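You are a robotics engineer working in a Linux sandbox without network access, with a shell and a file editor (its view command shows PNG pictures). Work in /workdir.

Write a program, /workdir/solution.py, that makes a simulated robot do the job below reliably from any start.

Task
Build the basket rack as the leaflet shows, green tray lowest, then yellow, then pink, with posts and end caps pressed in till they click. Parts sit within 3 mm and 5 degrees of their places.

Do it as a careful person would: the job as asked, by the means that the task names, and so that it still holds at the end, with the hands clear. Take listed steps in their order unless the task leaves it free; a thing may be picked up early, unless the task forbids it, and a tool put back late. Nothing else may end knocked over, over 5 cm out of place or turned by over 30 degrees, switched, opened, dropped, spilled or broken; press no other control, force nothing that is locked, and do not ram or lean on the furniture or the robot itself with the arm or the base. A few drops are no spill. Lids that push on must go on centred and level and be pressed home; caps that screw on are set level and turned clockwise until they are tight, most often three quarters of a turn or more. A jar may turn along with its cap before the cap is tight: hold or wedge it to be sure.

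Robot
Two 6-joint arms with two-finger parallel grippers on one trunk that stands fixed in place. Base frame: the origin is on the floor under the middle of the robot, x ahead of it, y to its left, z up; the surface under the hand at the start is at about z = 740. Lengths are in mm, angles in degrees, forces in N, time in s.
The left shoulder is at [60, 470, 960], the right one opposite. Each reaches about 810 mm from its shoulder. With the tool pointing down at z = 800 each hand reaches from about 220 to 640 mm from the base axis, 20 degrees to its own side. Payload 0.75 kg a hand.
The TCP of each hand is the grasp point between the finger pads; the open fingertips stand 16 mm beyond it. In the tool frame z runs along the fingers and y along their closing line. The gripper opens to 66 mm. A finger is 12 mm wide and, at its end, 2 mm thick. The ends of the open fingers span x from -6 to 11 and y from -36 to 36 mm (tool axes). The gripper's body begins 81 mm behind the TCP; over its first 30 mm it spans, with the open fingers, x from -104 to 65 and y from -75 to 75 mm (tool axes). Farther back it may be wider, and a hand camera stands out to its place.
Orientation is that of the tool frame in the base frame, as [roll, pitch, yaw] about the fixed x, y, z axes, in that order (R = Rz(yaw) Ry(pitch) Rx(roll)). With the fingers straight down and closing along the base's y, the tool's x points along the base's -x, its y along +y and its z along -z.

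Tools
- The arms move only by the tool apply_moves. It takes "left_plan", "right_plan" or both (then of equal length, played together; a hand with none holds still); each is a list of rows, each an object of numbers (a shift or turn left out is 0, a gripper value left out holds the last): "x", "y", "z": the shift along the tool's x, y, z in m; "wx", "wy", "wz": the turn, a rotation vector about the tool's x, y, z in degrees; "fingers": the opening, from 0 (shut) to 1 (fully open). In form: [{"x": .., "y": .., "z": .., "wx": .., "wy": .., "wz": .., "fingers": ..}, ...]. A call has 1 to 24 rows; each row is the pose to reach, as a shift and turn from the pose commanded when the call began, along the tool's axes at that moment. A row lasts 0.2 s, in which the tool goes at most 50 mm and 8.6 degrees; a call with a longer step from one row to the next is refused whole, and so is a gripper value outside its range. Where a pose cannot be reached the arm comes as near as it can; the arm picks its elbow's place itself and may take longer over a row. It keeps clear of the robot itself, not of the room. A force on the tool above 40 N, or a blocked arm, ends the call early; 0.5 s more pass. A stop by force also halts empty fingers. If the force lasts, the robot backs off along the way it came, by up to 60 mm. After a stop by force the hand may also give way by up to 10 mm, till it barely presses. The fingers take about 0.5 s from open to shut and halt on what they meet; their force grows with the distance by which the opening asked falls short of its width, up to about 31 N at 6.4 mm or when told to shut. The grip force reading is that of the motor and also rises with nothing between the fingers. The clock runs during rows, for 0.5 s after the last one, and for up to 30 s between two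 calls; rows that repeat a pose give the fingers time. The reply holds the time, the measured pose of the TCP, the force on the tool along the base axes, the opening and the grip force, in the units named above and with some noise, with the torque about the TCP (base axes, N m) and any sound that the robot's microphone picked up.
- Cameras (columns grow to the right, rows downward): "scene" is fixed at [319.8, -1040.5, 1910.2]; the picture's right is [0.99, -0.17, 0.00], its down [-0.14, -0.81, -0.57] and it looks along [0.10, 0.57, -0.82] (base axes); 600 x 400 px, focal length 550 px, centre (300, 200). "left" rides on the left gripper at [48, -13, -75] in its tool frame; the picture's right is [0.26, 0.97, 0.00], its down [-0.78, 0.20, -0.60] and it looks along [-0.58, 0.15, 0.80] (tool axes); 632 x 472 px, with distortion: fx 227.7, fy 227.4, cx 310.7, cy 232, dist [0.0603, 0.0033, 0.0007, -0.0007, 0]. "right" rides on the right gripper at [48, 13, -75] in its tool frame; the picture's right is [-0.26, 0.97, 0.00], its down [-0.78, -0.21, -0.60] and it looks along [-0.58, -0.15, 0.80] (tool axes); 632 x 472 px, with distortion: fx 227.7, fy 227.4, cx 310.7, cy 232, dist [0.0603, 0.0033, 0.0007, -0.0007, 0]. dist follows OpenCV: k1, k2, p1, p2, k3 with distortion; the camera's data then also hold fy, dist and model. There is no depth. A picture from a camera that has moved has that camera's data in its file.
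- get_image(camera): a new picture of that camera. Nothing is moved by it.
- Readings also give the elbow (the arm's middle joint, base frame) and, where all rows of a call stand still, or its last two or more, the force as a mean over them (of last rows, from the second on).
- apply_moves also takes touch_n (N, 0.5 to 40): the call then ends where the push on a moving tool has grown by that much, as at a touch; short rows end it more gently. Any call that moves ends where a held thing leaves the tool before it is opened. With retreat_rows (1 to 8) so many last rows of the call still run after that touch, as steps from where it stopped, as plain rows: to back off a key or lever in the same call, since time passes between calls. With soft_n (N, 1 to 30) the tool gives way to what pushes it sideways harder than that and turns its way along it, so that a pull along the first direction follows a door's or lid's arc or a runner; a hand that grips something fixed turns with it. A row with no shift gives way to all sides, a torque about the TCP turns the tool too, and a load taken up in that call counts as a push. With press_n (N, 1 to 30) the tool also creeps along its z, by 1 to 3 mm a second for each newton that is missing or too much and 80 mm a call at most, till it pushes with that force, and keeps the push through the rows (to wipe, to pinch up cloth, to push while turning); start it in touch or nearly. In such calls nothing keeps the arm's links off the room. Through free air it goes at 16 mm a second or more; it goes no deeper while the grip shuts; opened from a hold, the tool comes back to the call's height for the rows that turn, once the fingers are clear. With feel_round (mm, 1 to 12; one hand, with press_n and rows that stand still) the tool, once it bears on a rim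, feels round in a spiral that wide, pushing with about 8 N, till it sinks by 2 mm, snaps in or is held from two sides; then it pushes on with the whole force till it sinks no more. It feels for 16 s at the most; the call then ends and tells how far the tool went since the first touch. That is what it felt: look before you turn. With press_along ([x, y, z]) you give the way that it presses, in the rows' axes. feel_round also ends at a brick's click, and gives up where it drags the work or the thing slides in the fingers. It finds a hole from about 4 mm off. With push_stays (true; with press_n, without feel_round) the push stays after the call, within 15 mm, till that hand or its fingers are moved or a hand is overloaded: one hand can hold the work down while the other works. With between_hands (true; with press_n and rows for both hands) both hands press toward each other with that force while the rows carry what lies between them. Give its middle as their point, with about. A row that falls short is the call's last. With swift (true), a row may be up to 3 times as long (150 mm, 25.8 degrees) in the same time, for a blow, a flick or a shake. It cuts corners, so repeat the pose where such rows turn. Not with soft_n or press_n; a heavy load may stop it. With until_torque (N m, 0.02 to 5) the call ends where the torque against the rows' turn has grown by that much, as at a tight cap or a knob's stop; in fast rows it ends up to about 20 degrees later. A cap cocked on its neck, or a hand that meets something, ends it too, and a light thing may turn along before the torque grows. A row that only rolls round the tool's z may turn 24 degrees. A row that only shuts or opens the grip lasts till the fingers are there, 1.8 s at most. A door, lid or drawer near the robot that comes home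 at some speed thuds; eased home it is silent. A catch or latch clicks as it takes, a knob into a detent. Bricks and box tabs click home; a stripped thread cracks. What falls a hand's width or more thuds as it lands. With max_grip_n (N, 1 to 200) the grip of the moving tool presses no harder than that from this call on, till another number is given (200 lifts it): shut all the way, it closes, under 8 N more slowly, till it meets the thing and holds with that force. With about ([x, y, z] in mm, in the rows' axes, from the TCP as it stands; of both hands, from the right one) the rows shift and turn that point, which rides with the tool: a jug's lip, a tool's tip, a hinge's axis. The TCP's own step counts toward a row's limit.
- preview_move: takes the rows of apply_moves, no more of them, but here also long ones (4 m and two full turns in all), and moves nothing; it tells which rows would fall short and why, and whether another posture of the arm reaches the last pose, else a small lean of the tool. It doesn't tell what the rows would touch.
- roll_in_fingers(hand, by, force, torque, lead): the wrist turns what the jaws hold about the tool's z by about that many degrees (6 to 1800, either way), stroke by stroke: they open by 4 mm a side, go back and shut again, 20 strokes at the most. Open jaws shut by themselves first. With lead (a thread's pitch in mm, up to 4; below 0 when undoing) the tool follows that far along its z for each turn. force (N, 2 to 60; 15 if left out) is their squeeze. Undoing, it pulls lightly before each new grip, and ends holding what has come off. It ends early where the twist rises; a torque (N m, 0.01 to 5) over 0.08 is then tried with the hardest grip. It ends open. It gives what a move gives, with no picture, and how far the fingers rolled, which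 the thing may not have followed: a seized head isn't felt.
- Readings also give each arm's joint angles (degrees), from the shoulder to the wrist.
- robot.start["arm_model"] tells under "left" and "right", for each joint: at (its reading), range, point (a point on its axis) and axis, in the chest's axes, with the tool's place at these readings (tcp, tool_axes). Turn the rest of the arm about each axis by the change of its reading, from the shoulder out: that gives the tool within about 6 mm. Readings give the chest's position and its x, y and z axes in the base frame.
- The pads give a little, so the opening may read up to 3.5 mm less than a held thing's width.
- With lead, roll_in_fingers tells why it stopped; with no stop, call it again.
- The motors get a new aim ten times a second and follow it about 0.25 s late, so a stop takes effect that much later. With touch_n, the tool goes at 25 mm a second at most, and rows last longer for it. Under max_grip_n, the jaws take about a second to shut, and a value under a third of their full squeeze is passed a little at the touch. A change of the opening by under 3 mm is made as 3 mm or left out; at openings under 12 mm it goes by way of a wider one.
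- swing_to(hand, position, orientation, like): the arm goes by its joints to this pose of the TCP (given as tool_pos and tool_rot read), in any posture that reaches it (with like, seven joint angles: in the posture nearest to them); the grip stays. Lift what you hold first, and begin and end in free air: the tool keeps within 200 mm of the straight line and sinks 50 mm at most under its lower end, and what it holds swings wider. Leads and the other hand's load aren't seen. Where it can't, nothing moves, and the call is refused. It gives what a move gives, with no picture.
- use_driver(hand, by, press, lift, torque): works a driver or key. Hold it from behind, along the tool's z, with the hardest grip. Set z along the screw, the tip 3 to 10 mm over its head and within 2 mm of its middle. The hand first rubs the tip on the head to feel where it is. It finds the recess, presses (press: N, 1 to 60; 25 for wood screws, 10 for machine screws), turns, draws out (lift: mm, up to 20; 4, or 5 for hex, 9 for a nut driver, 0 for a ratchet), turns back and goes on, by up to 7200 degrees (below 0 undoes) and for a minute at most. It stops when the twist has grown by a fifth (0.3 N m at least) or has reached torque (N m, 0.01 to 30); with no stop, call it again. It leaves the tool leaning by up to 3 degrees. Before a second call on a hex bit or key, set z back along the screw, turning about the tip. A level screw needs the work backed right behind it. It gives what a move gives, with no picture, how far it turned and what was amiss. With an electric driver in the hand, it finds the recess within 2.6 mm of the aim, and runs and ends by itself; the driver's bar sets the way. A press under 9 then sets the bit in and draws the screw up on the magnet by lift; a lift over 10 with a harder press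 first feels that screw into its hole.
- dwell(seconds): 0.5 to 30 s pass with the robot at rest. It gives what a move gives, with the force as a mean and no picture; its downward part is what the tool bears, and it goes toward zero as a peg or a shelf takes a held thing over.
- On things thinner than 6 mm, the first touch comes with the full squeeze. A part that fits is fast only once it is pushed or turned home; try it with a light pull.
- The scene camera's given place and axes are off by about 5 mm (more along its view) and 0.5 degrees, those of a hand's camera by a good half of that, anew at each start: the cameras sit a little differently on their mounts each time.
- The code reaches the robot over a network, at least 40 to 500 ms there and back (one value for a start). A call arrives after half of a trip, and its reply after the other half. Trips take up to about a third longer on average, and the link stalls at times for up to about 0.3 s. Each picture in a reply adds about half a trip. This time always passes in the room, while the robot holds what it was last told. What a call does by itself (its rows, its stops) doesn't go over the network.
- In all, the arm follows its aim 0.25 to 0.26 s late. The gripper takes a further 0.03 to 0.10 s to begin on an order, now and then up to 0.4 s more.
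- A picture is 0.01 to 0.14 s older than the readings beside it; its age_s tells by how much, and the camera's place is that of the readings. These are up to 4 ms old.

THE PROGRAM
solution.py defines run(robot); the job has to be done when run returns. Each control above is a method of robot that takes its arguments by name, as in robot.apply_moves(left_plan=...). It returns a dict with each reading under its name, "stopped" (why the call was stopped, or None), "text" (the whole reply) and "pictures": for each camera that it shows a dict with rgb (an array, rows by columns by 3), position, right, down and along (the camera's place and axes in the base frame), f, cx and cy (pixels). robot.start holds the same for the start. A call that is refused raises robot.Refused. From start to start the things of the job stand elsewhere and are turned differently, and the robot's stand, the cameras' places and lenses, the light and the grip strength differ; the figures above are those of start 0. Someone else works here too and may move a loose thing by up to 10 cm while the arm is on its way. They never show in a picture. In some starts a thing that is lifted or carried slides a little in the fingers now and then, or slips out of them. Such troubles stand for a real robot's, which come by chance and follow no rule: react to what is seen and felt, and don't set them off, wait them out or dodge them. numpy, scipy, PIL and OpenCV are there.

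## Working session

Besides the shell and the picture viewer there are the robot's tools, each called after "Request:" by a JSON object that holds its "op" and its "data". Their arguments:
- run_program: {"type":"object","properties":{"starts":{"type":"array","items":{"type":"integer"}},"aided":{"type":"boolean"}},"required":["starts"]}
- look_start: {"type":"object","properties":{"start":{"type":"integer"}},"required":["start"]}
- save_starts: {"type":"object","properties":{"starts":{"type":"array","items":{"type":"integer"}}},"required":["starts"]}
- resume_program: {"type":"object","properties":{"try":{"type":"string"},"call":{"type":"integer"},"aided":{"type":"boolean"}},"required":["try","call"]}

Start 0 reads:
time_s: 0.0
left_tool_pos: [338.6, 100.1, 1003.9]
left_tool_rot: [179.0, -0.8, 179.8]
left_force: [-0.2, 0.0, -1.0]
left_torque: [-0.05, 0.01, -0.01]
left_gripper_width: 66.1
left_grasp_force: 0.0
left_joint angles: [53.0, 22.1, 0.0, 70.2, 0.0, 89.0, 52.7]
left_elbow: [161.1, 336.0, 1216.0]
right_tool_pos: [315.3, -159.6, 1042.4]
right_tool_rot: [-179.1, -0.7, -179.8]
right_force: [-0.6, 0.0, -0.1]
right_torque: [-0.02, 0.0, -0.03]
right_gripper_width: 66.1
right_grasp_force: 0.0
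right_joint angles: [50.6, 9.1, 0.0, 81.9, 0.0, 90.3, 50.3]
right_elbow: [126.9, -388.0, 1247.2]
chest position: [-0.1, 0.1, 959.9]
chest axes: [[1.0, 0.0, 0.0], [0.0, 1.0, 0.0], [0.0, 0.0, 1.0]]
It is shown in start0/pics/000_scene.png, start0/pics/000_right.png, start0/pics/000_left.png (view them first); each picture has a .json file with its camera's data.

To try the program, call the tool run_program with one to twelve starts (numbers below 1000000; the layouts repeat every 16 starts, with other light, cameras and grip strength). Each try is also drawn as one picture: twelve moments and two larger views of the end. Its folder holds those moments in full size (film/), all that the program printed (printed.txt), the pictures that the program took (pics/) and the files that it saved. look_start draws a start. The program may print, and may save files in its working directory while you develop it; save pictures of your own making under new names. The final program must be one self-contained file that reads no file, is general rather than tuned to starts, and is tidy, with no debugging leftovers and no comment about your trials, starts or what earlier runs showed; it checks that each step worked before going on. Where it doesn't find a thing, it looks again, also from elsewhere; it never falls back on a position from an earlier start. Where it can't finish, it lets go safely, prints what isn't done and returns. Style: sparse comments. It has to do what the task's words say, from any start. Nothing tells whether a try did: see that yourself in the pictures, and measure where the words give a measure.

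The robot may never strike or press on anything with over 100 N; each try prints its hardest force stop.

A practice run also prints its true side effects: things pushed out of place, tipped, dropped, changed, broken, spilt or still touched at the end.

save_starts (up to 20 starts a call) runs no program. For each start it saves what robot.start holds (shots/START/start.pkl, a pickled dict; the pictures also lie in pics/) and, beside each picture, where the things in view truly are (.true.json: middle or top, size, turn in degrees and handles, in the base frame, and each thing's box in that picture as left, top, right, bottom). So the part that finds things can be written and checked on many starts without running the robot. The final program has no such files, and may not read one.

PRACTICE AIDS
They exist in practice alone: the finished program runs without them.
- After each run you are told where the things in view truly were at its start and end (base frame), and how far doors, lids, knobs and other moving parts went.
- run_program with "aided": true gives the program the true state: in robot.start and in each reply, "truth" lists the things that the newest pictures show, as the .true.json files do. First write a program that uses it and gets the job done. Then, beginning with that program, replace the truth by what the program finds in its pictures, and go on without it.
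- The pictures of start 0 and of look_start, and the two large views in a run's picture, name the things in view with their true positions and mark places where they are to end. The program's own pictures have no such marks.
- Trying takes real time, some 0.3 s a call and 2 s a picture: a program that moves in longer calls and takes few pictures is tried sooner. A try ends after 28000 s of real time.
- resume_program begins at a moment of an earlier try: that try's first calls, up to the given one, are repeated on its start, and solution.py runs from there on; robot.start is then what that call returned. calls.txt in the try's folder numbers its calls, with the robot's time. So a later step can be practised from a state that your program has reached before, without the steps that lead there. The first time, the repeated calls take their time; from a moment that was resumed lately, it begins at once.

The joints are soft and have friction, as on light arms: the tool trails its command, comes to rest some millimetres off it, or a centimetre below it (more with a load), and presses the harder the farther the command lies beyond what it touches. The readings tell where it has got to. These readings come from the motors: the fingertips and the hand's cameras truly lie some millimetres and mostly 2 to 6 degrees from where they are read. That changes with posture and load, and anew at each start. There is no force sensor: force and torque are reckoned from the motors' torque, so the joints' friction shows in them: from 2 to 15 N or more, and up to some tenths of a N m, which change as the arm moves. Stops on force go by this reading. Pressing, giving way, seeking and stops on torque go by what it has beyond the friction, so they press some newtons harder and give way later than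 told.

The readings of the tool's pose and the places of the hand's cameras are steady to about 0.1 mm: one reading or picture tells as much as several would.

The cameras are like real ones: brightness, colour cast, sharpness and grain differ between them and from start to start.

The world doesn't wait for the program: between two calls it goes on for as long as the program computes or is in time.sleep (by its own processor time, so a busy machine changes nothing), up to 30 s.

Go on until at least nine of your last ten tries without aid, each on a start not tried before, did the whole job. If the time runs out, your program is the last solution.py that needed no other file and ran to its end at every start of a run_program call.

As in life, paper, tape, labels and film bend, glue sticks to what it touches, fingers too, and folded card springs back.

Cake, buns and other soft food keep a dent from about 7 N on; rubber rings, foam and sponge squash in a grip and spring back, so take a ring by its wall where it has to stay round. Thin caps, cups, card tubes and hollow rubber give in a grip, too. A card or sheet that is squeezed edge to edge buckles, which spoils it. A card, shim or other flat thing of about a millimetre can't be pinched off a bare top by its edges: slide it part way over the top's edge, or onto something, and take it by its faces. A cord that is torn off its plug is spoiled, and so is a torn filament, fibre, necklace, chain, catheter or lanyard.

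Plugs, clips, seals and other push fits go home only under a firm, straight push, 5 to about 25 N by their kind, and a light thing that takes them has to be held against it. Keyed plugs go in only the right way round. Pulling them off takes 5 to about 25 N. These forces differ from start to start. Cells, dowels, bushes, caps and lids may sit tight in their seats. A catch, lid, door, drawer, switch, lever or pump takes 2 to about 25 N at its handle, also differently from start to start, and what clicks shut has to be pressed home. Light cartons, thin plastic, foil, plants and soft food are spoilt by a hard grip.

```bash
cd /workdir; ls -laR . | head -50; cat start0/pics/*.json; nproc; python3 -V; pip list 2>/dev/null | head -50
```

```text
.:
total 16
drwxr-xr-x  4 agent agent 4096 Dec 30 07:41 .
drwxr-xr-x 22 root  root  4096 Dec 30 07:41 ..
drwxr-xr-x  2 agent agent 4096 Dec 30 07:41 pics
drwxr-xr-x  3 agent agent 4096 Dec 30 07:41 start0

./pics:
total 8
drwxr-xr-x 2 agent agent 4096 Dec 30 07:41 .
drwxr-xr-x 4 agent agent 4096 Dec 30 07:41 ..

./start0:
total 12
drwxr-xr-x 3 agent agent 4096 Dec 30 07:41 .
drwxr-xr-x 4 agent agent 4096 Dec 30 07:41 ..
drwxr-xr-x 2 agent agent 4096 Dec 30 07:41 pics

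./start0/pics:
total 1264
drwxr-xr-x 2 agent agent   4096 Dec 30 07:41 .
drwxr-xr-x 3 agent agent   4096 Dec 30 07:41 ..
-rw-r--r-- 1 agent agent    272 Jan  1  1970 000_left.json
-rw-r--r-- 1 agent agent 440672 Jan  1  1970 000_left.png
-rw-r--r-- 1 agent agent    276 Jan  1  1970 000_right.json
-rw-r--r-- 1 agent agent 393102 Jan  1  1970 000_right.png
-rw-r--r-- 1 agent agent    197 Jan  1  1970 000_scene.json
-rw-r--r-- 1 agent agent 437156 Jan  1  1970 000_scene.png
{"position": [291.7, 85.9, 1078.9], "right": [-0.251, 0.9677, 0.0213], "down": [0.7852, 0.1907, 0.5891], "along": [0.5661, 0.1646, -0.8078], "f": 227.7, "cx": 310.7, "cy": 232.0, "fy": 227.4, "dist": [0.0603, 0.0033, 0.0007, -0.0007, 0], "model": "radial", "age_s": 0.088}{"position": [268.2, -145.8, 1116.8], "right": [0.2521, 0.9675, -0.0185], "down": [0.7843, -0.193, 0.5896], "along": [0.5669, -0.1631, -0.8075], "f": 227.7, "cx": 310.7, "cy": 232.0, "fy": 227.4, "dist": [0.0603, 0.0033, 0.0007, -0.0007, 0], "model": "radial", "age_s": 0.093}{"position": [319.8, -1040.5, 1910.2], "right": [0.9859, -0.1672, 0.0], "down": [-0.137, -0.8078, -0.5733], "along": [0.0959, 0.5653, -0.8193], "f": 549.5, "cx": 300.0, "cy": 200.0, "age_s": 0.067}2
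Python 3.13.15
```

View /workdir/start0/pics/000_scene.png

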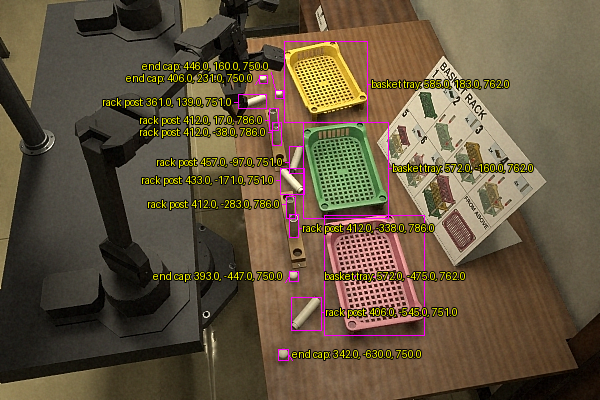

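View /workdir/start0/pics/000_right.png

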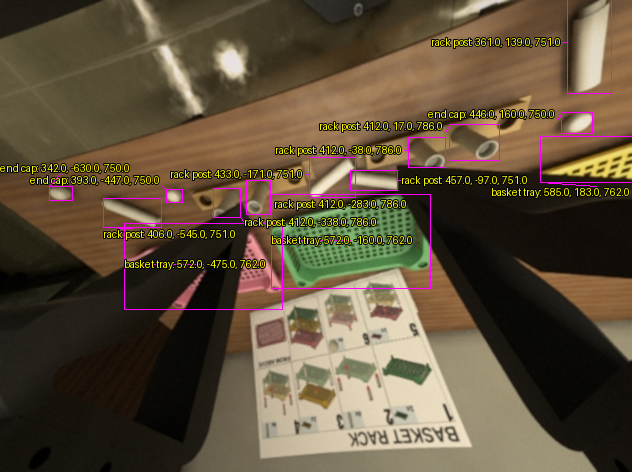

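View /workdir/start0/pics/000_left.png

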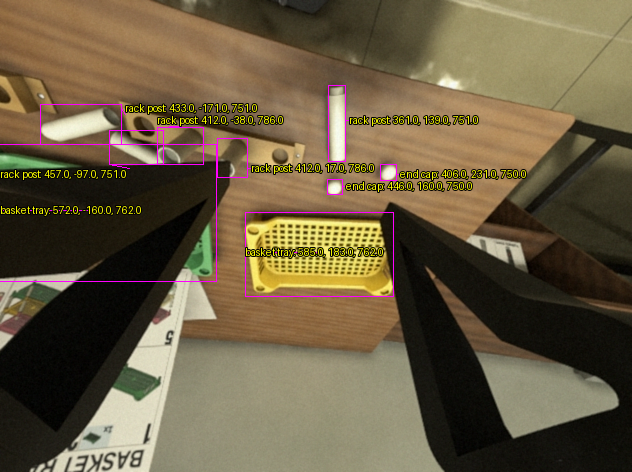

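Request:
{"op": "save_starts", "data": {"starts": [0,1,2,3,4,5,6,7,8,9,10,11,12,13,14,15]}}

```text
shots/0: start.pkl, pics/000_scene.true.json, pics/000_right.true.json, pics/000_left.true.json
shots/1: start.pkl, pics/000_scene.true.json, pics/000_right.true.json, pics/000_left.true.json
shots/2: start.pkl, pics/000_scene.true.json, pics/000_right.true.json, pics/000_left.true.json
shots/3: start.pkl, pics/000_scene.true.json, pics/000_right.true.json, pics/000_left.true.json
shots/4: start.pkl, pics/000_scene.true.json, pics/000_right.true.json, pics/000_left.true.json
shots/5: start.pkl, pics/000_scene.true.json, pics/000_right.true.json, pics/000_left.true.json
shots/6: start.pkl, pics/000_scene.true.json, pics/000_right.true.json, pics/000_left.true.json
shots/7: start.pkl, pics/000_scene.true.json, pics/000_right.true.json, pics/000_left.true.json
shots/8: start.pkl, pics/000_scene.true.json, pics/000_right.true.json, pics/000_left.true.json
shots/9: start.pkl, pics/000_scene.true.json, pics/000_right.true.json, pics/000_left.true.json
shots/10: start.pkl, pics/000_scene.true.json, pics/000_right.true.json, pics/000_left.true.json
shots/11: start.pkl, pics/000_scene.true.json, pics/000_right.true.json, pics/000_left.true.json
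shots/12: start.pkl, pics/000_scene.true.json, pics/000_right.true.json, pics/000_left.true.json
shots/13: start.pkl, pics/000_scene.true.json, pics/000_right.true.json, pics/000_left.true.json
shots/14: start.pkl, pics/000_scene.true.json, pics/000_right.true.json, pics/000_left.true.json
shots/15: start.pkl, pics/000_scene.true.json, pics/000_right.true.json, pics/000_left.true.json
```

```bash
cd /workdir; ls shots/0 shots/0/pics; cat shots/0/pics/000_scene.true.json; echo; python3 -c "
import pickle
s=pickle.load(open('shots/0/start.pkl','rb'))
for k,v in s.items():
    if k=='pictures':
        for c,p in v.items(): print(c,{a:(b if a!='rgb' else b.shape) for a,b in p.items()})
    else: print(k,repr(v))
"; python3 -c "import cv2,scipy,numpy;print(cv2.__version__,scipy.__version__,numpy.__version__)"; free -g
```

```text
shots/0:
pics
start.pkl

shots/0/pics:
000_left.json
000_left.png
000_left.true.json
000_right.json
000_right.png
000_right.true.json
000_scene.json
000_scene.png
000_scene.true.json
{"time_s": 0.0, "things": [{"name": "basket tray", "centre": [572.0, -160.0, 762.0], "size": [279.0, 175.0, 44.0], "yaw": -90.0, "tilt": 0, "foot_top_z": [740.0, 784.0], "box": [303, 122, 388, 218]}, {"name": "basket tray", "centre": [585.0, 183.0, 762.0], "size": [279.0, 175.0, 44.0], "yaw": -81.0, "tilt": 0, "foot_top_z": [740.0, 784.0], "box": [284, 41, 367, 122]}, {"name": "basket tray", "centre": [572.0, -475.0, 762.0], "size": [279.0, 175.0, 44.0], "yaw": -90.0, "tilt": 0, "foot_top_z": [740.0, 784.0], "box": [324, 215, 424, 335]}, {"name": "rack post", "centre": [361.0, 139.0, 751.0], "size": [21.0, 21.0, 85.0], "yaw": -162.0, "tilt": 90, "foot_top_z": [740.0, 761.0], "box": [238, 94, 266, 108]}, {"name": "rack post", "centre": [412.0, 17.0, 786.0], "size": [21.0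, 21.0, 85.0], "yaw": -90.0, "tilt": 0, "foot_top_z": [744.0, 829.0], "box": [269, 108, 278, 130]}, {"name": "rack post", "centre": [412.0, -38.0, 786.0], "size": [21.0, 21.0, 85.0], "yaw": -90.0, "tilt": 0, "foot_top_z": [744.0, 829.0], "box": [272, 122, 281, 145]}, {"name": "rack post", "centre": [457.0, -97.0, 751.0], "size": [21.0, 21.0, 85.0], "yaw": 66.0, "tilt": 90, "foot_top_z": [740.0, 761.0], "box": [289, 146, 303, 173]}, {"name": "rack post", "centre": [433.0, -171.0, 751.0], "size": [21.0, 21.0, 85.0], "yaw": -63.0, "tilt": 90, "foot_top_z": [740.0, 761.0], "box": [280, 168, 304, 194]}, {"name": "rack post", "centre": [412.0, -283.0, 786.0], "size": [21.0, 21.0, 85.0], "yaw": -90.0, "tilt": 0, "foot_top_z": [744.0, 829.0], "box": [286, 196, 295, 218]}, {"name": "rack post", "centre": [412.0, -338.0, 786.0], "size": [21.0, 21.0, 85.0], "yaw": -90.0, "tilt": 0, "foot_top_z": [744.0, 829.0], "box": [289, 214, 298, 237]}, {"name": "rack post", "centre": [406.0, -545.0, 751.0], "size": [21.0, 21.0, 85.0], "yaw": -138.0, "tilt": 90, "foot_top_z": [740.0, 761.0], "box": [291, 297, 321, 330]}, {"name": "end cap", "centre": [406.0, 231.0, 750.0], "size": [22.0, 22.0, 21.0], "yaw": -120.0, "tilt": 0, "foot_top_z": [740.0, 761.0], "box": [259, 75, 267, 83]}, {"name": "end cap", "centre": [446.0, 160.0, 750.0], "size": [22.0, 22.0, 21.0], "yaw": 107.0, "tilt": 0, "foot_top_z": [740.0, 761.0], "box": [275, 90, 283, 98]}, {"name": "end cap", "centre": [393.0, -447.0, 750.0], "size": [22.0, 22.0, 21.0], "yaw": -100.0, "tilt": 0, "foot_top_z": [740.0, 761.0], "box": [289, 271, 298, 281]}, {"name": "end cap", "centre": [342.0, -630.0, 750.0], "size": [22.0, 22.0, 21.0], "yaw": 91.0, "tilt": 0, "foot_top_z": [740.0, 761.0], "box": [278, 349, 288, 360]}]}
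stopped None
text 'time_s: 0.0\nleft_tool_pos: [338.6, 100.1, 1003.9]\nleft_tool_rot: [179.0, -0.8, 179.8]\nleft_force: [-0.2, 0.0, -1.0]\nleft_torque: [-0.05, 0.01, -0.01]\nleft_gripper_width: 66.1\nleft_grasp_force: 0.0\nleft_joint angles: [53.0, 22.1, 0.0, 70.2, 0.0, 89.0, 52.7]\nleft_elbow: [161.1, 336.0, 1216.0]\nright_tool_pos: [315.3, -159.6, 1042.4]\nright_tool_rot: [-179.1, -0.7, -179.8]\nright_force: [-0.6, 0.0, -0.1]\nright_torque: [-0.02, 0.0, -0.03]\nright_gripper_width: 66.1\nright_grasp_force: 0.0\nright_joint angles: [50.6, 9.1, 0.0, 81.9, 0.0, 90.3, 50.3]\nright_elbow: [126.9, -388.0, 1247.2]\nchest position: [-0.1, 0.1, 959.9]\nchest axes: [[1.0, 0.0, 0.0], [0.0, 1.0, 0.0], [0.0, 0.0, 1.0]]'
time_s 0.0
left_tool_pos [338.6, 100.1, 1003.9]
left_tool_rot [179.0, -0.8, 179.8]
left_force [-0.2, 0.0, -1.0]
left_torque [-0.05, 0.01, -0.01]
left_gripper_width 66.1
left_grasp_force 0.0
left_joint angles [53.0, 22.1, 0.0, 70.2, 0.0, 89.0, 52.7]
left_elbow [161.1, 336.0, 1216.0]
right_tool_pos [315.3, -159.6, 1042.4]
right_tool_rot [-179.1, -0.7, -179.8]
right_force [-0.6, 0.0, -0.1]
right_torque [-0.02, 0.0, -0.03]
right_gripper_width 66.1
right_grasp_force 0.0
right_joint angles [50.6, 9.1, 0.0, 81.9, 0.0, 90.3, 50.3]
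right_elbow [126.9, -388.0, 1247.2]
chest position [-0.1, 0.1, 959.9]
chest axes [[1.0, 0.0, 0.0], [0.0, 1.0, 0.0], [0.0, 0.0, 1.0]]
scene {'position': array([  319.8, -1040.5,  1910.2]), 'right': array([ 0.9859, -0.1672,  0.    ]), 'down': array([-0.137 , -0.8078, -0.5733]), 'along': array([ 0.0959,  0.5653, -0.8193]), 'f': 549.5, 'cx': 300.0, 'cy': 200.0, 'age_s': 0.067, 'rgb': (400, 600, 3)}
right {'position': array([ 268.2, -145.8, 1116.8]), 'right': array([ 0.2521,  0.9675, -0.0185]), 'down': array([ 0.7843, -0.193 ,  0.5896]), 'along': array([ 0.5669, -0.1631, -0.8075]), 'f': 227.7, 'cx': 310.7, 'cy': 232.0, 'fy': 227.4, 'dist': array([ 0.0603,  0.0033,  0.0007, -0.0007,  0.    ]), 'model': 'radial', 'age_s': 0.093, 'rgb': (472, 632, 3)}
left {'position': array([ 291.7,   85.9, 1078.9]), 'right': array([-0.251 ,  0.9677,  0.0213]), 'down': array([0.7852, 0.1907, 0.5891]), 'along': array([ 0.5661,  0.1646, -0.8078]), 'f': 227.7, 'cx': 310.7, 'cy': 232.0, 'fy': 227.4, 'dist': array([ 0.0603,  0.0033,  0.0007, -0.0007,  0.    ]), 'model': 'radial', 'age_s': 0.088, 'rgb': (472, 632, 3)}
arm_model {'left': {'at': [52.98, 22.06, 0.01, 70.24, 0.04, 89.04, 52.68], 'range': [[-175.0, 175.0], [-104.0, 70.0], [0.0, 0.0], [2.0, 178.0], [-175.0, 175.0], [-105.0, 126.0], [-175.0, 175.0]], 'point': [[60.0, 470.0, -48.0], [60.0, 470.0, 0.0], [60.0, 470.0, 0.0], [161.0, 336.0, 255.7], [281.4, 176.4, 247.7], [341.5, 96.6, 243.6], [340.0, 98.5, 138.9]], 'axis': [[0.0, 0.0, -1.0], [0.7985, 0.602, 0.0], [0.0, 0.0, 0.0], [0.7985, 0.602, 0.0], [-0.6015, 0.7978, 0.0401], [0.7985, 0.602, -0.0006], [0.0146, -0.0183, 0.9997]], 'slides': [False, False, False, False, False, False, False], 'tcp': [338.7, 100.3, 44.0], 'tool_axes': [[-0.9999, 0.0044, 0.0139], [0.0046, 0.9998, 0.0183], [-0.0138,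 0.0183, -0.9997]]}, 'right': {'at': [50.57, 9.06, 0.0, 81.86, 0.03, 90.26, 50.28], 'range': [[-175.0, 175.0], [-104.0, 70.0], [0.0, 0.0], [2.0, 178.0], [-175.0, 175.0], [-105.0, 126.0], [-175.0, 175.0]], 'point': [[60.0, -470.0, -48.1], [60.0, -470.0, 0.0], [60.0, -470.0, 0.0], [127.4, -388.1, 286.9], [254.4, -233.6, 283.7], [317.9, -156.4, 282.1], [316.5, -158.0, 177.3]], 'axis': [[0.0, 0.0, 1.0], [-0.7723, 0.6352, 0.0], [0.0, 0.0, 0.0], [-0.7723, 0.6352, 0.0], [0.6351, 0.7722, -0.0161], [-0.7723, 0.6352, 0.0005], [-0.0134, -0.0155, -0.9998]], 'slides': [False, False, False, False, False, False, False], 'tcp': [315.3, -159.5, 82.4], 'tool_axes': [[-0.9999, -0.0041, 0.0127], [-0.0043, 0.9999, -0.0155], [-0.0126, -0.0155, -0.9998]]}}
4.12.0 1.16.1 2.3.5
               total        used        free      shared  buff/cache   available
Mem:               3           0           3           0           0           3
Swap:              0           0           0
```

```bash
cd /workdir; mkdir -p v; python3 -c "
from PIL import Image
for k in range(4):
    M=Image.new('RGB',(1800,1200))
    for i in range(4):
        im=Image.open(f'shots/{k*4+i}/pics/000_scene.png').resize((900,600),Image.LANCZOS)
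        M.paste(im,((i%2)*900,(i//2)*600))
    M.save(f'v/scenes{k}.png')
"
```

```text
(no output)
```

View /workdir/v/scenes0.png

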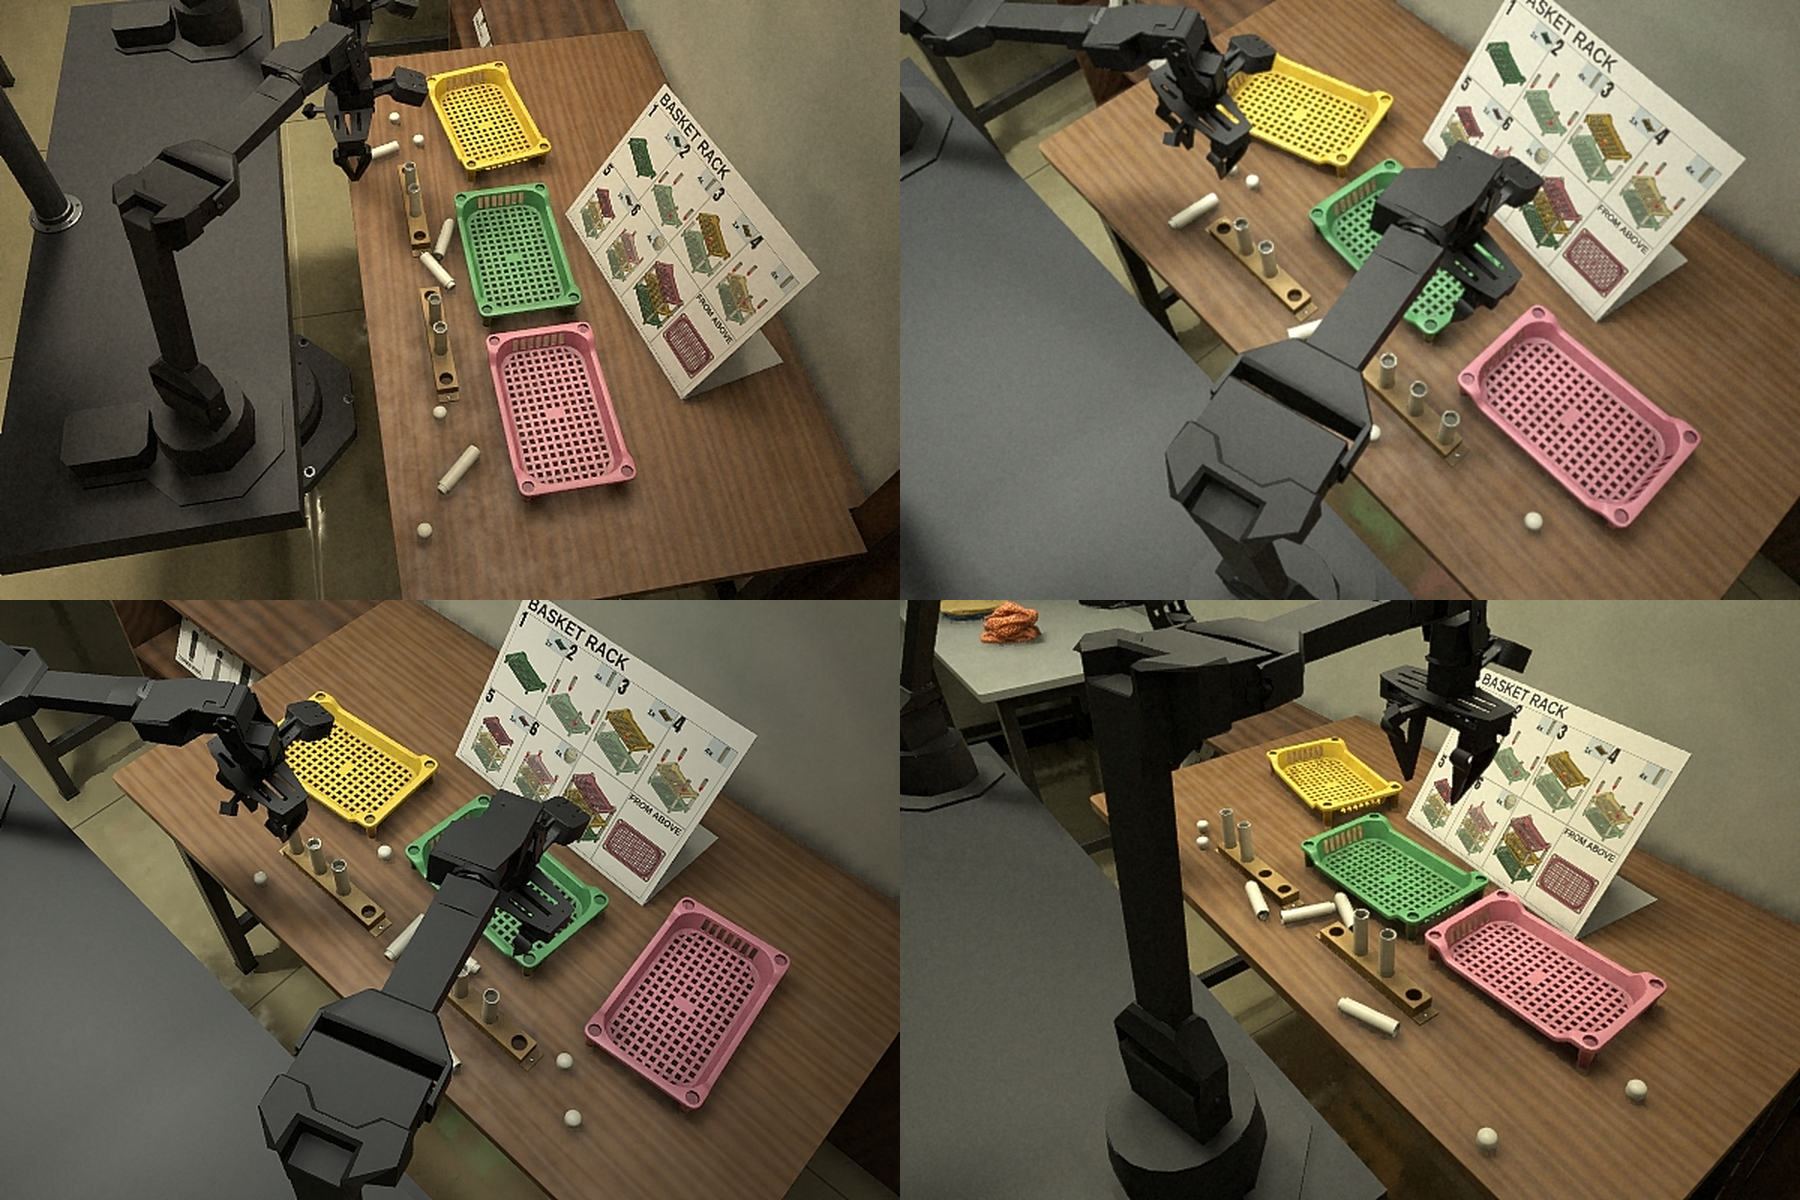

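View /workdir/v/scenes1.png

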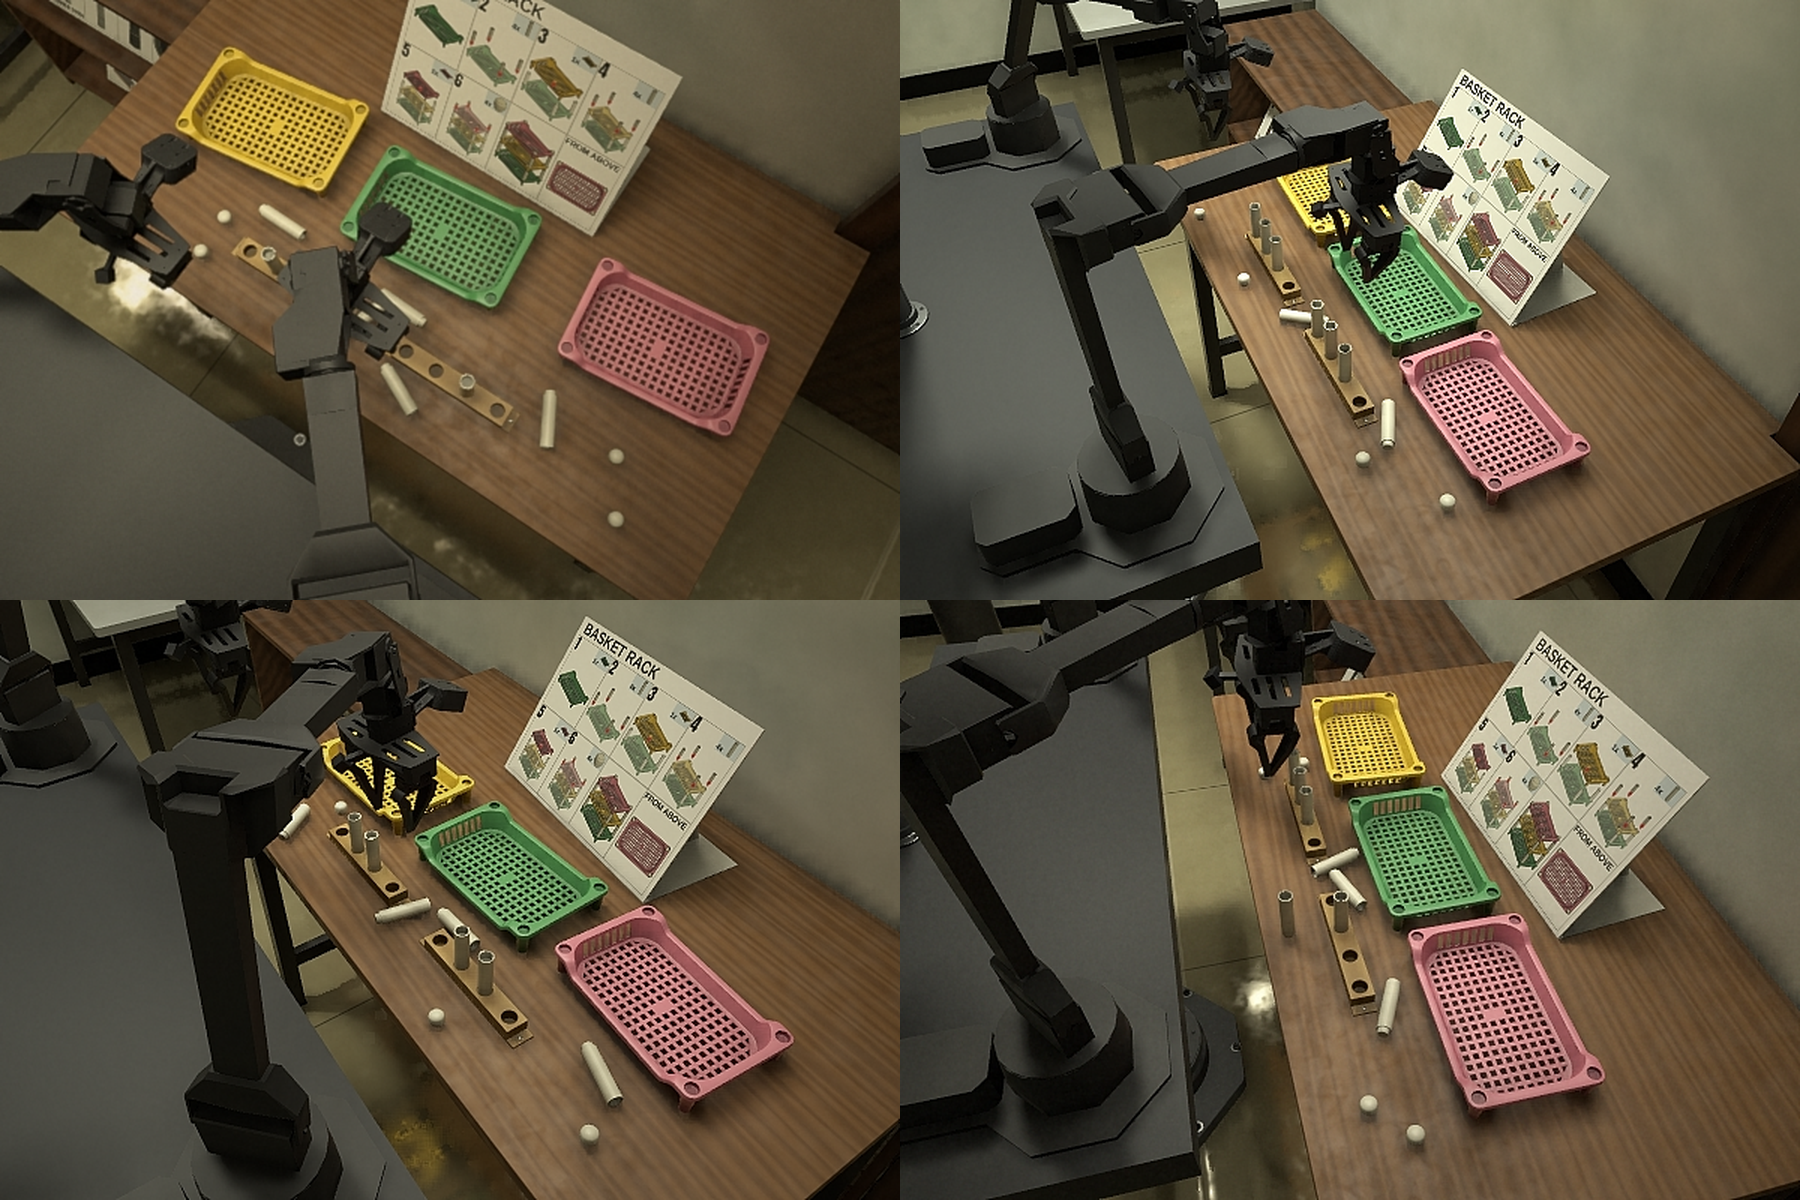

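```bash
cd /workdir; python3 -c "
import json,pickle
for s in range(16):
    d=json.load(open(f'shots/{s}/pics/000_scene.true.json'))
    st=pickle.load(open(f'shots/{s}/start.pkl','rb'))
    print('--',s,st['left_tool_pos'],st['right_tool_pos'],st['chest position'],st['pictures']['scene']['position'],st['pictures']['scene']['f'],st['pictures']['left']['f'])
    for n in ['basket tray','rack post','end cap']:
        print('  ',n,' '.join('(%d,%d,%d|%d,%d)'%(*t['centre'],t['yaw'],t['tilt']) for t in d['things'] if t['name']==n), set(tuple(t['size']) for t in d['things'] if t['name']==n))
    print('  ',set(t['name'] for t in d['things'])-{'basket tray','rack post','end cap'})
"
```

```text
-- 0 [338.6, 100.1, 1003.9] [315.3, -159.6, 1042.4] [-0.1, 0.1, 959.9] [  319.8 -1040.5  1910.2] 549.5 227.7
   basket tray (572,-160,762|-90,0) (585,183,762|-81,0) (572,-475,762|-90,0) {(279.0, 175.0, 44.0)}
   rack post (361,139,751|-162,90) (412,17,786|-90,0) (412,-38,786|-90,0) (457,-97,751|66,90) (433,-171,751|-63,90) (412,-283,786|-90,0) (412,-338,786|-90,0) (406,-545,751|-138,90) {(21.0, 21.0, 85.0)}
   end cap (406,231,750|-120,0) (446,160,750|107,0) (393,-447,750|-100,0) (342,-630,750|91,0) {(22.0, 22.0, 21.0)}
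   set()
-- 1 [351.5, -0.1, 955.4] [390.1, -365.7, 1012.5] [-0.2, 0.3, 960.1] [  25.3 -609.5 1726. ] 512.0 227.7
   basket tray (542,-198,762|-93,0) (611,129,762|-73,0) (511,-537,762|-90,0) {(279.0, 175.0, 44.0)}
   rack post (350,87,751|87,90) (362,-33,786|-90,0) (362,-88,786|-90,0) (353,-201,750|-114,90) (350,-233,750|86,90) (362,-333,786|-90,0) (362,-388,786|-90,0) (362,-443,786|-90,0) {(21.0, 21.0, 85.0)}
   end cap (448,115,750|-87,0) (457,69,750|-102,0) (299,-371,750|66,0) (365,-593,750|103,0) {(22.0, 22.0, 21.0)}
   {'leaflet'}
-- 2 [351.7, 9.5, 956.2] [419.6, -330.9, 992.1] [-0.2, -0.1, 959.9] [  65.5 -599.5 1751.9] 516.5 227.7
   basket tray (592,-204,762|-94,0) (585,152,762|-85,0) (621,-520,762|5,0) {(279.0, 175.0, 44.0)}
   rack post (412,72,786|-90,0) (412,17,786|-90,0) (412,-38,786|-90,0) (423,-162,751|-175,90) (452,-232,751|-83,90) (412,-283,786|-90,0) (412,-338,786|-90,0) (337,-310,751|81,90) {(21.0, 21.0, 85.0)}
   end cap (339,76,750|170,0) (508,-26,750|-120,0) (438,-453,750|-109,0) (385,-510,750|-43,0) {(22.0, 22.0, 21.0)}
   set()
-- 3 [347.2, 63.5, 990.5] [441.3, -372.1, 1055.9] [-0.0, -0.1, 959.9] [ -49.5 -838.3 1394.9] 447.0 227.7
   basket tray (577,-162,762|-89,0) (703,163,762|-100,0) (577,-464,762|-88,0) {(279.0, 175.0, 44.0)}
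   rack post (412,72,786|-90,0) (412,17,786|-90,0) (370,-75,751|71,90) (414,-154,751|-110,90) (461,-189,751|68,90) (412,-283,786|-90,0) (412,-338,786|-90,0) (347,-376,751|108,90) {(21.0, 21.0, 85.0)}
   end cap (413,175,750|-111,0) (385,125,750|23,0) (515,-657,750|-62,0) (332,-593,750|164,0) {(22.0, 22.0, 21.0)}
   {'leaflet'}
-- 4 [287.0, 33.9, 1040.3] [358.4, -213.8, 1034.4] [0.2, 0.1, 960.0] [ 220.1 -437.4 1918.9] 518.4 227.7
   basket tray (610,-161,762|-85,0) (617,178,762|-82,0) (631,-549,762|95,0) {(279.0, 175.0, 44.0)}
   rack post (483,65,751|89,90) (412,18,786|-90,0) (412,-37,786|-90,0) (468,-182,751|-93,90) (415,-139,750|-106,90) (359,-248,751|65,90) (412,-337,786|-90,0) (445,-463,751|27,90) {(21.0, 21.0, 85.0)}
   end cap (370,142,750|-80,0) (438,147,750|-99,0) (452,-575,750|-51,0) (374,-619,750|-81,0) {(22.0, 22.0, 21.0)}
   set()
-- 5 [345.3, 74.6, 1017.3] [406.3, -401.0, 1056.0] [-0.1, -0.1, 960.2] [   45.2 -1150.5  1741.1] 549.5 227.7
   basket tray (594,-180,762|-90,0) (598,138,762|-92,0) (583,-493,762|-89,0) {(279.0, 175.0, 44.0)}
   rack post (412,72,786|-90,0) (412,17,786|-90,0) (412,-38,786|-90,0) (410,-172,750|54,90) (412,-228,786|-90,0) (412,-283,786|-90,0) (412,-338,786|-90,0) (436,-444,751|-117,90) {(21.0, 21.0, 85.0)}
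   end cap (333,197,750|-82,0) (348,-31,750|169,0) (373,-488,750|-173,0) (449,-603,750|84,0) {(22.0, 22.0, 21.0)}
   set()
-- 6 [275.4, 90.5, 1050.2] [366.3, -199.3, 997.6] [-0.0, 0.0, 960.0] [  25.  -845.5 1541.2] 496.2 227.7
   basket tray (580,-165,762|-88,0) (568,170,762|-87,0) (599,-487,762|-95,0) {(279.0, 175.0, 44.0)}
   rack post (360,156,751|-144,90) (412,17,786|-90,0) (412,-38,786|-90,0) (403,-137,750|-103,90) (452,-213,751|92,90) (412,-283,786|-90,0) (412,-338,786|-90,0) (460,-517,751|72,90) {(21.0, 21.0, 85.0)}
   end cap (435,260,750|-91,0) (447,146,750|-99,0) (337,-333,750|-175,0) (392,-574,750|-48,0) {(22.0, 22.0, 21.0)}
   set()
-- 7 [336.8, 106.4, 995.4] [331.3, -255.5, 1073.8] [-0.0, 0.1, 960.2] [ 254.3 -929.5 1536.8] 457.0 227.7
   basket tray (572,-160,762|-90,0) (568,166,762|-94,0) (580,-470,762|-91,0) {(279.0, 175.0, 44.0)}
   rack post (412,73,786|-90,0) (412,18,786|-90,0) (412,-37,786|-90,0) (439,-135,751|20,90) (442,-198,751|108,90) (412,-282,786|-90,0) (337,-260,782|-96,0) (443,-428,751|-116,90) {(21.0, 21.0, 85.0)}
   end cap (364,128,750|-73,0) (440,140,750|-126,0) (380,-558,750|-39,0) (424,-607,750|143,0) {(22.0, 22.0, 21.0)}
   set()
-- 8 [393.1, 138.8, 958.0] [399.6, -304.9, 1026.4] [0.1, -0.1, 960.1] [ 147.8  358.  1744.5] 457.4 227.7
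   basket tray (591,-147,762|-87,0) (562,181,762|-97,0) (584,-500,762|-88,0) {(279.0, 175.0, 44.0)}
   rack post (356,114,751|-70,90) (412,17,786|-90,0) (412,-38,786|-90,0) (417,-182,751|81,90) (466,-253,751|-92,90) (412,-283,786|-90,0) (412,-338,786|-90,0) (380,-450,750|-123,90) {(21.0, 21.0, 85.0)}
   end cap (331,203,750|-105,0) (426,176,750|114,0) (416,-491,750|-107,0) (458,-588,750|52,0) {(22.0, 22.0, 21.0)}
   set()
-- 9 [344.3, 76.9, 1016.1] [331.6, -254.6, 1048.1] [0.0, 0.0, 960.1] [  368.6 -1023.6  1605.7] 549.5 227.7
   basket tray (606,-157,762|-93,0) (583,190,762|-83,0) (751,-516,762|-79,0) {(279.0, 175.0, 44.0)}
   rack post (336,132,751|-83,90) (412,18,786|-90,0) (412,-37,786|-90,0) (420,-128,754|-173,85) (407,-164,750|124,90) (412,-282,786|-90,0) (412,-337,786|-90,0) (522,-360,751|-146,90) {(21.0, 21.0, 85.0)}
   end cap (397,204,750|-94,0) (447,172,750|-100,0) (347,-429,750|-88,0) (400,-496,750|27,0) {(22.0, 22.0, 21.0)}
   set()
-- 10 [287.7, 28.4, 1053.5] [385.3, -319.7, 1037.1] [0.2, -0.2, 959.9] [ 150.4  -31.7 1894.4] 503.4 227.7
   basket tray (571,-171,762|-92,0) (572,155,762|-90,0) (619,-510,762|-81,0) {(279.0, 175.0, 44.0)}
   rack post (411,127,751|84,90) (412,17,786|-90,0) (412,-38,786|-90,0) (444,-175,751|98,90) (412,-228,786|-90,0) (412,-283,786|-90,0) (412,-338,786|-90,0) (437,-423,754|-69,94) {(21.0, 21.0, 85.0)}
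   end cap (432,192,750|-110,0) (429,147,750|82,0) (345,-397,750|161,0) (458,-469,750|-15,0) {(22.0, 22.0, 21.0)}
   set()
-- 11 [280.3, 72.6, 1058.8] [362.1, -208.5, 1037.7] [0.0, 0.0, 960.1] [ 293.7  683.8 1462.1] 447.4 227.7
   basket tray (581,-170,762|-93,0) (603,199,762|-84,0) (564,-490,762|-92,0) {(279.0, 175.0, 44.0)}
   rack post (441,115,750|87,90) (455,37,751|86,90) (412,-37,786|-90,0) (447,-97,751|-103,90) (381,-168,751|55,90) (412,-282,786|-90,0) (412,-337,786|-90,0) (412,-392,786|-90,0) {(21.0, 21.0, 85.0)}
   end cap (351,124,750|-91,0) (393,167,750|-100,0) (351,-471,750|102,0) (379,-602,750|166,0) {(22.0, 22.0, 21.0)}
   set()
-- 12 [351.6, 9.0, 956.0] [409.1, -340.3, 1010.2] [0.1, 0.1, 960.0] [  134.  -1066.3  1433.9] 490.6 227.7
   basket tray (541,-199,762|-91,0) (562,108,762|-93,0) (552,-554,762|-82,0) {(279.0, 175.0, 44.0)}
   rack post (331,80,751|-127,90) (310,-77,751|-126,90) (324,-123,751|-102,90) (370,-195,750|-64,90) (353,-232,751|87,90) (362,-333,786|-90,0) (315,-446,751|77,90) (362,-443,786|-90,0) {(21.0, 21.0, 85.0)}
   end cap (361,189,750|-122,0) (416,103,750|-70,0) (392,-547,750|-103,0) (366,-638,750|97,0) {(22.0, 22.0, 21.0)}
   set()
-- 13 [345.6, 73.1, 982.4] [370.8, -190.9, 1017.3] [-0.1, -0.1, 959.8] [   26.6 -1155.6  1696.7] 549.5 227.7
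   basket tray (593,-139,762|-90,0) (620,188,762|-88,0) (792,-424,762|88,0) {(279.0, 175.0, 44.0)}
   rack post (454,186,751|75,90) (462,67,786|-90,0) (462,12,786|-90,0) (449,-104,751|77,90) (462,-178,786|-90,0) (462,-233,786|-90,0) (425,-293,751|-102,90) (428,-491,751|-93,90) {(21.0, 21.0, 85.0)}
   end cap (389,244,750|-129,0) (451,209,750|21,0) (540,-404,750|-80,0) (480,-463,750|25,0) {(22.0, 22.0, 21.0)}
   set()
-- 14 [347.0, 59.3, 956.4] [353.3, -222.3, 990.6] [-0.1, -0.1, 960.1] [  118.3 -1325.5  1671.8] 549.5 227.7
   basket tray (600,-178,762|-94,0) (592,196,762|-94,0) (669,-556,762|5,0) {(279.0, 175.0, 44.0)}
   rack post (350,-41,751|90,90) (441,25,782|-67,0) (412,-38,786|-90,0) (426,-141,750|-85,90) (426,-181,750|65,90) (412,-283,786|-90,0) (467,-280,751|96,90) (463,-518,751|179,90) {(21.0, 21.0, 85.0)}
   end cap (367,109,750|-63,0) (460,160,750|-95,0) (480,-450,750|-61,0) (353,-499,750|10,0) {(22.0, 22.0, 21.0)}
   set()
-- 15 [338.7, 100.9, 1027.5] [313.3, -163.2, 1076.1] [-0.2, -0.1, 960.0] [ 165.2 -900.5 1545.1] 472.8 227.7
   basket tray (579,-172,762|-86,0) (594,186,762|-82,0) (604,-488,762|-101,0) {(279.0, 175.0, 44.0)}
   rack post (457,88,751|72,90) (412,17,786|-90,0) (358,-83,751|-65,90) (412,-93,786|-90,0) (401,-151,750|-57,90) (412,-283,786|-90,0) (412,-338,786|-90,0) (434,-440,751|171,90) {(21.0, 21.0, 85.0)}
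   end cap (394,153,750|-101,0) (453,223,750|-169,0) (408,-485,750|-103,0) (366,-562,750|90,0) {(22.0, 22.0, 21.0)}
   set()
```

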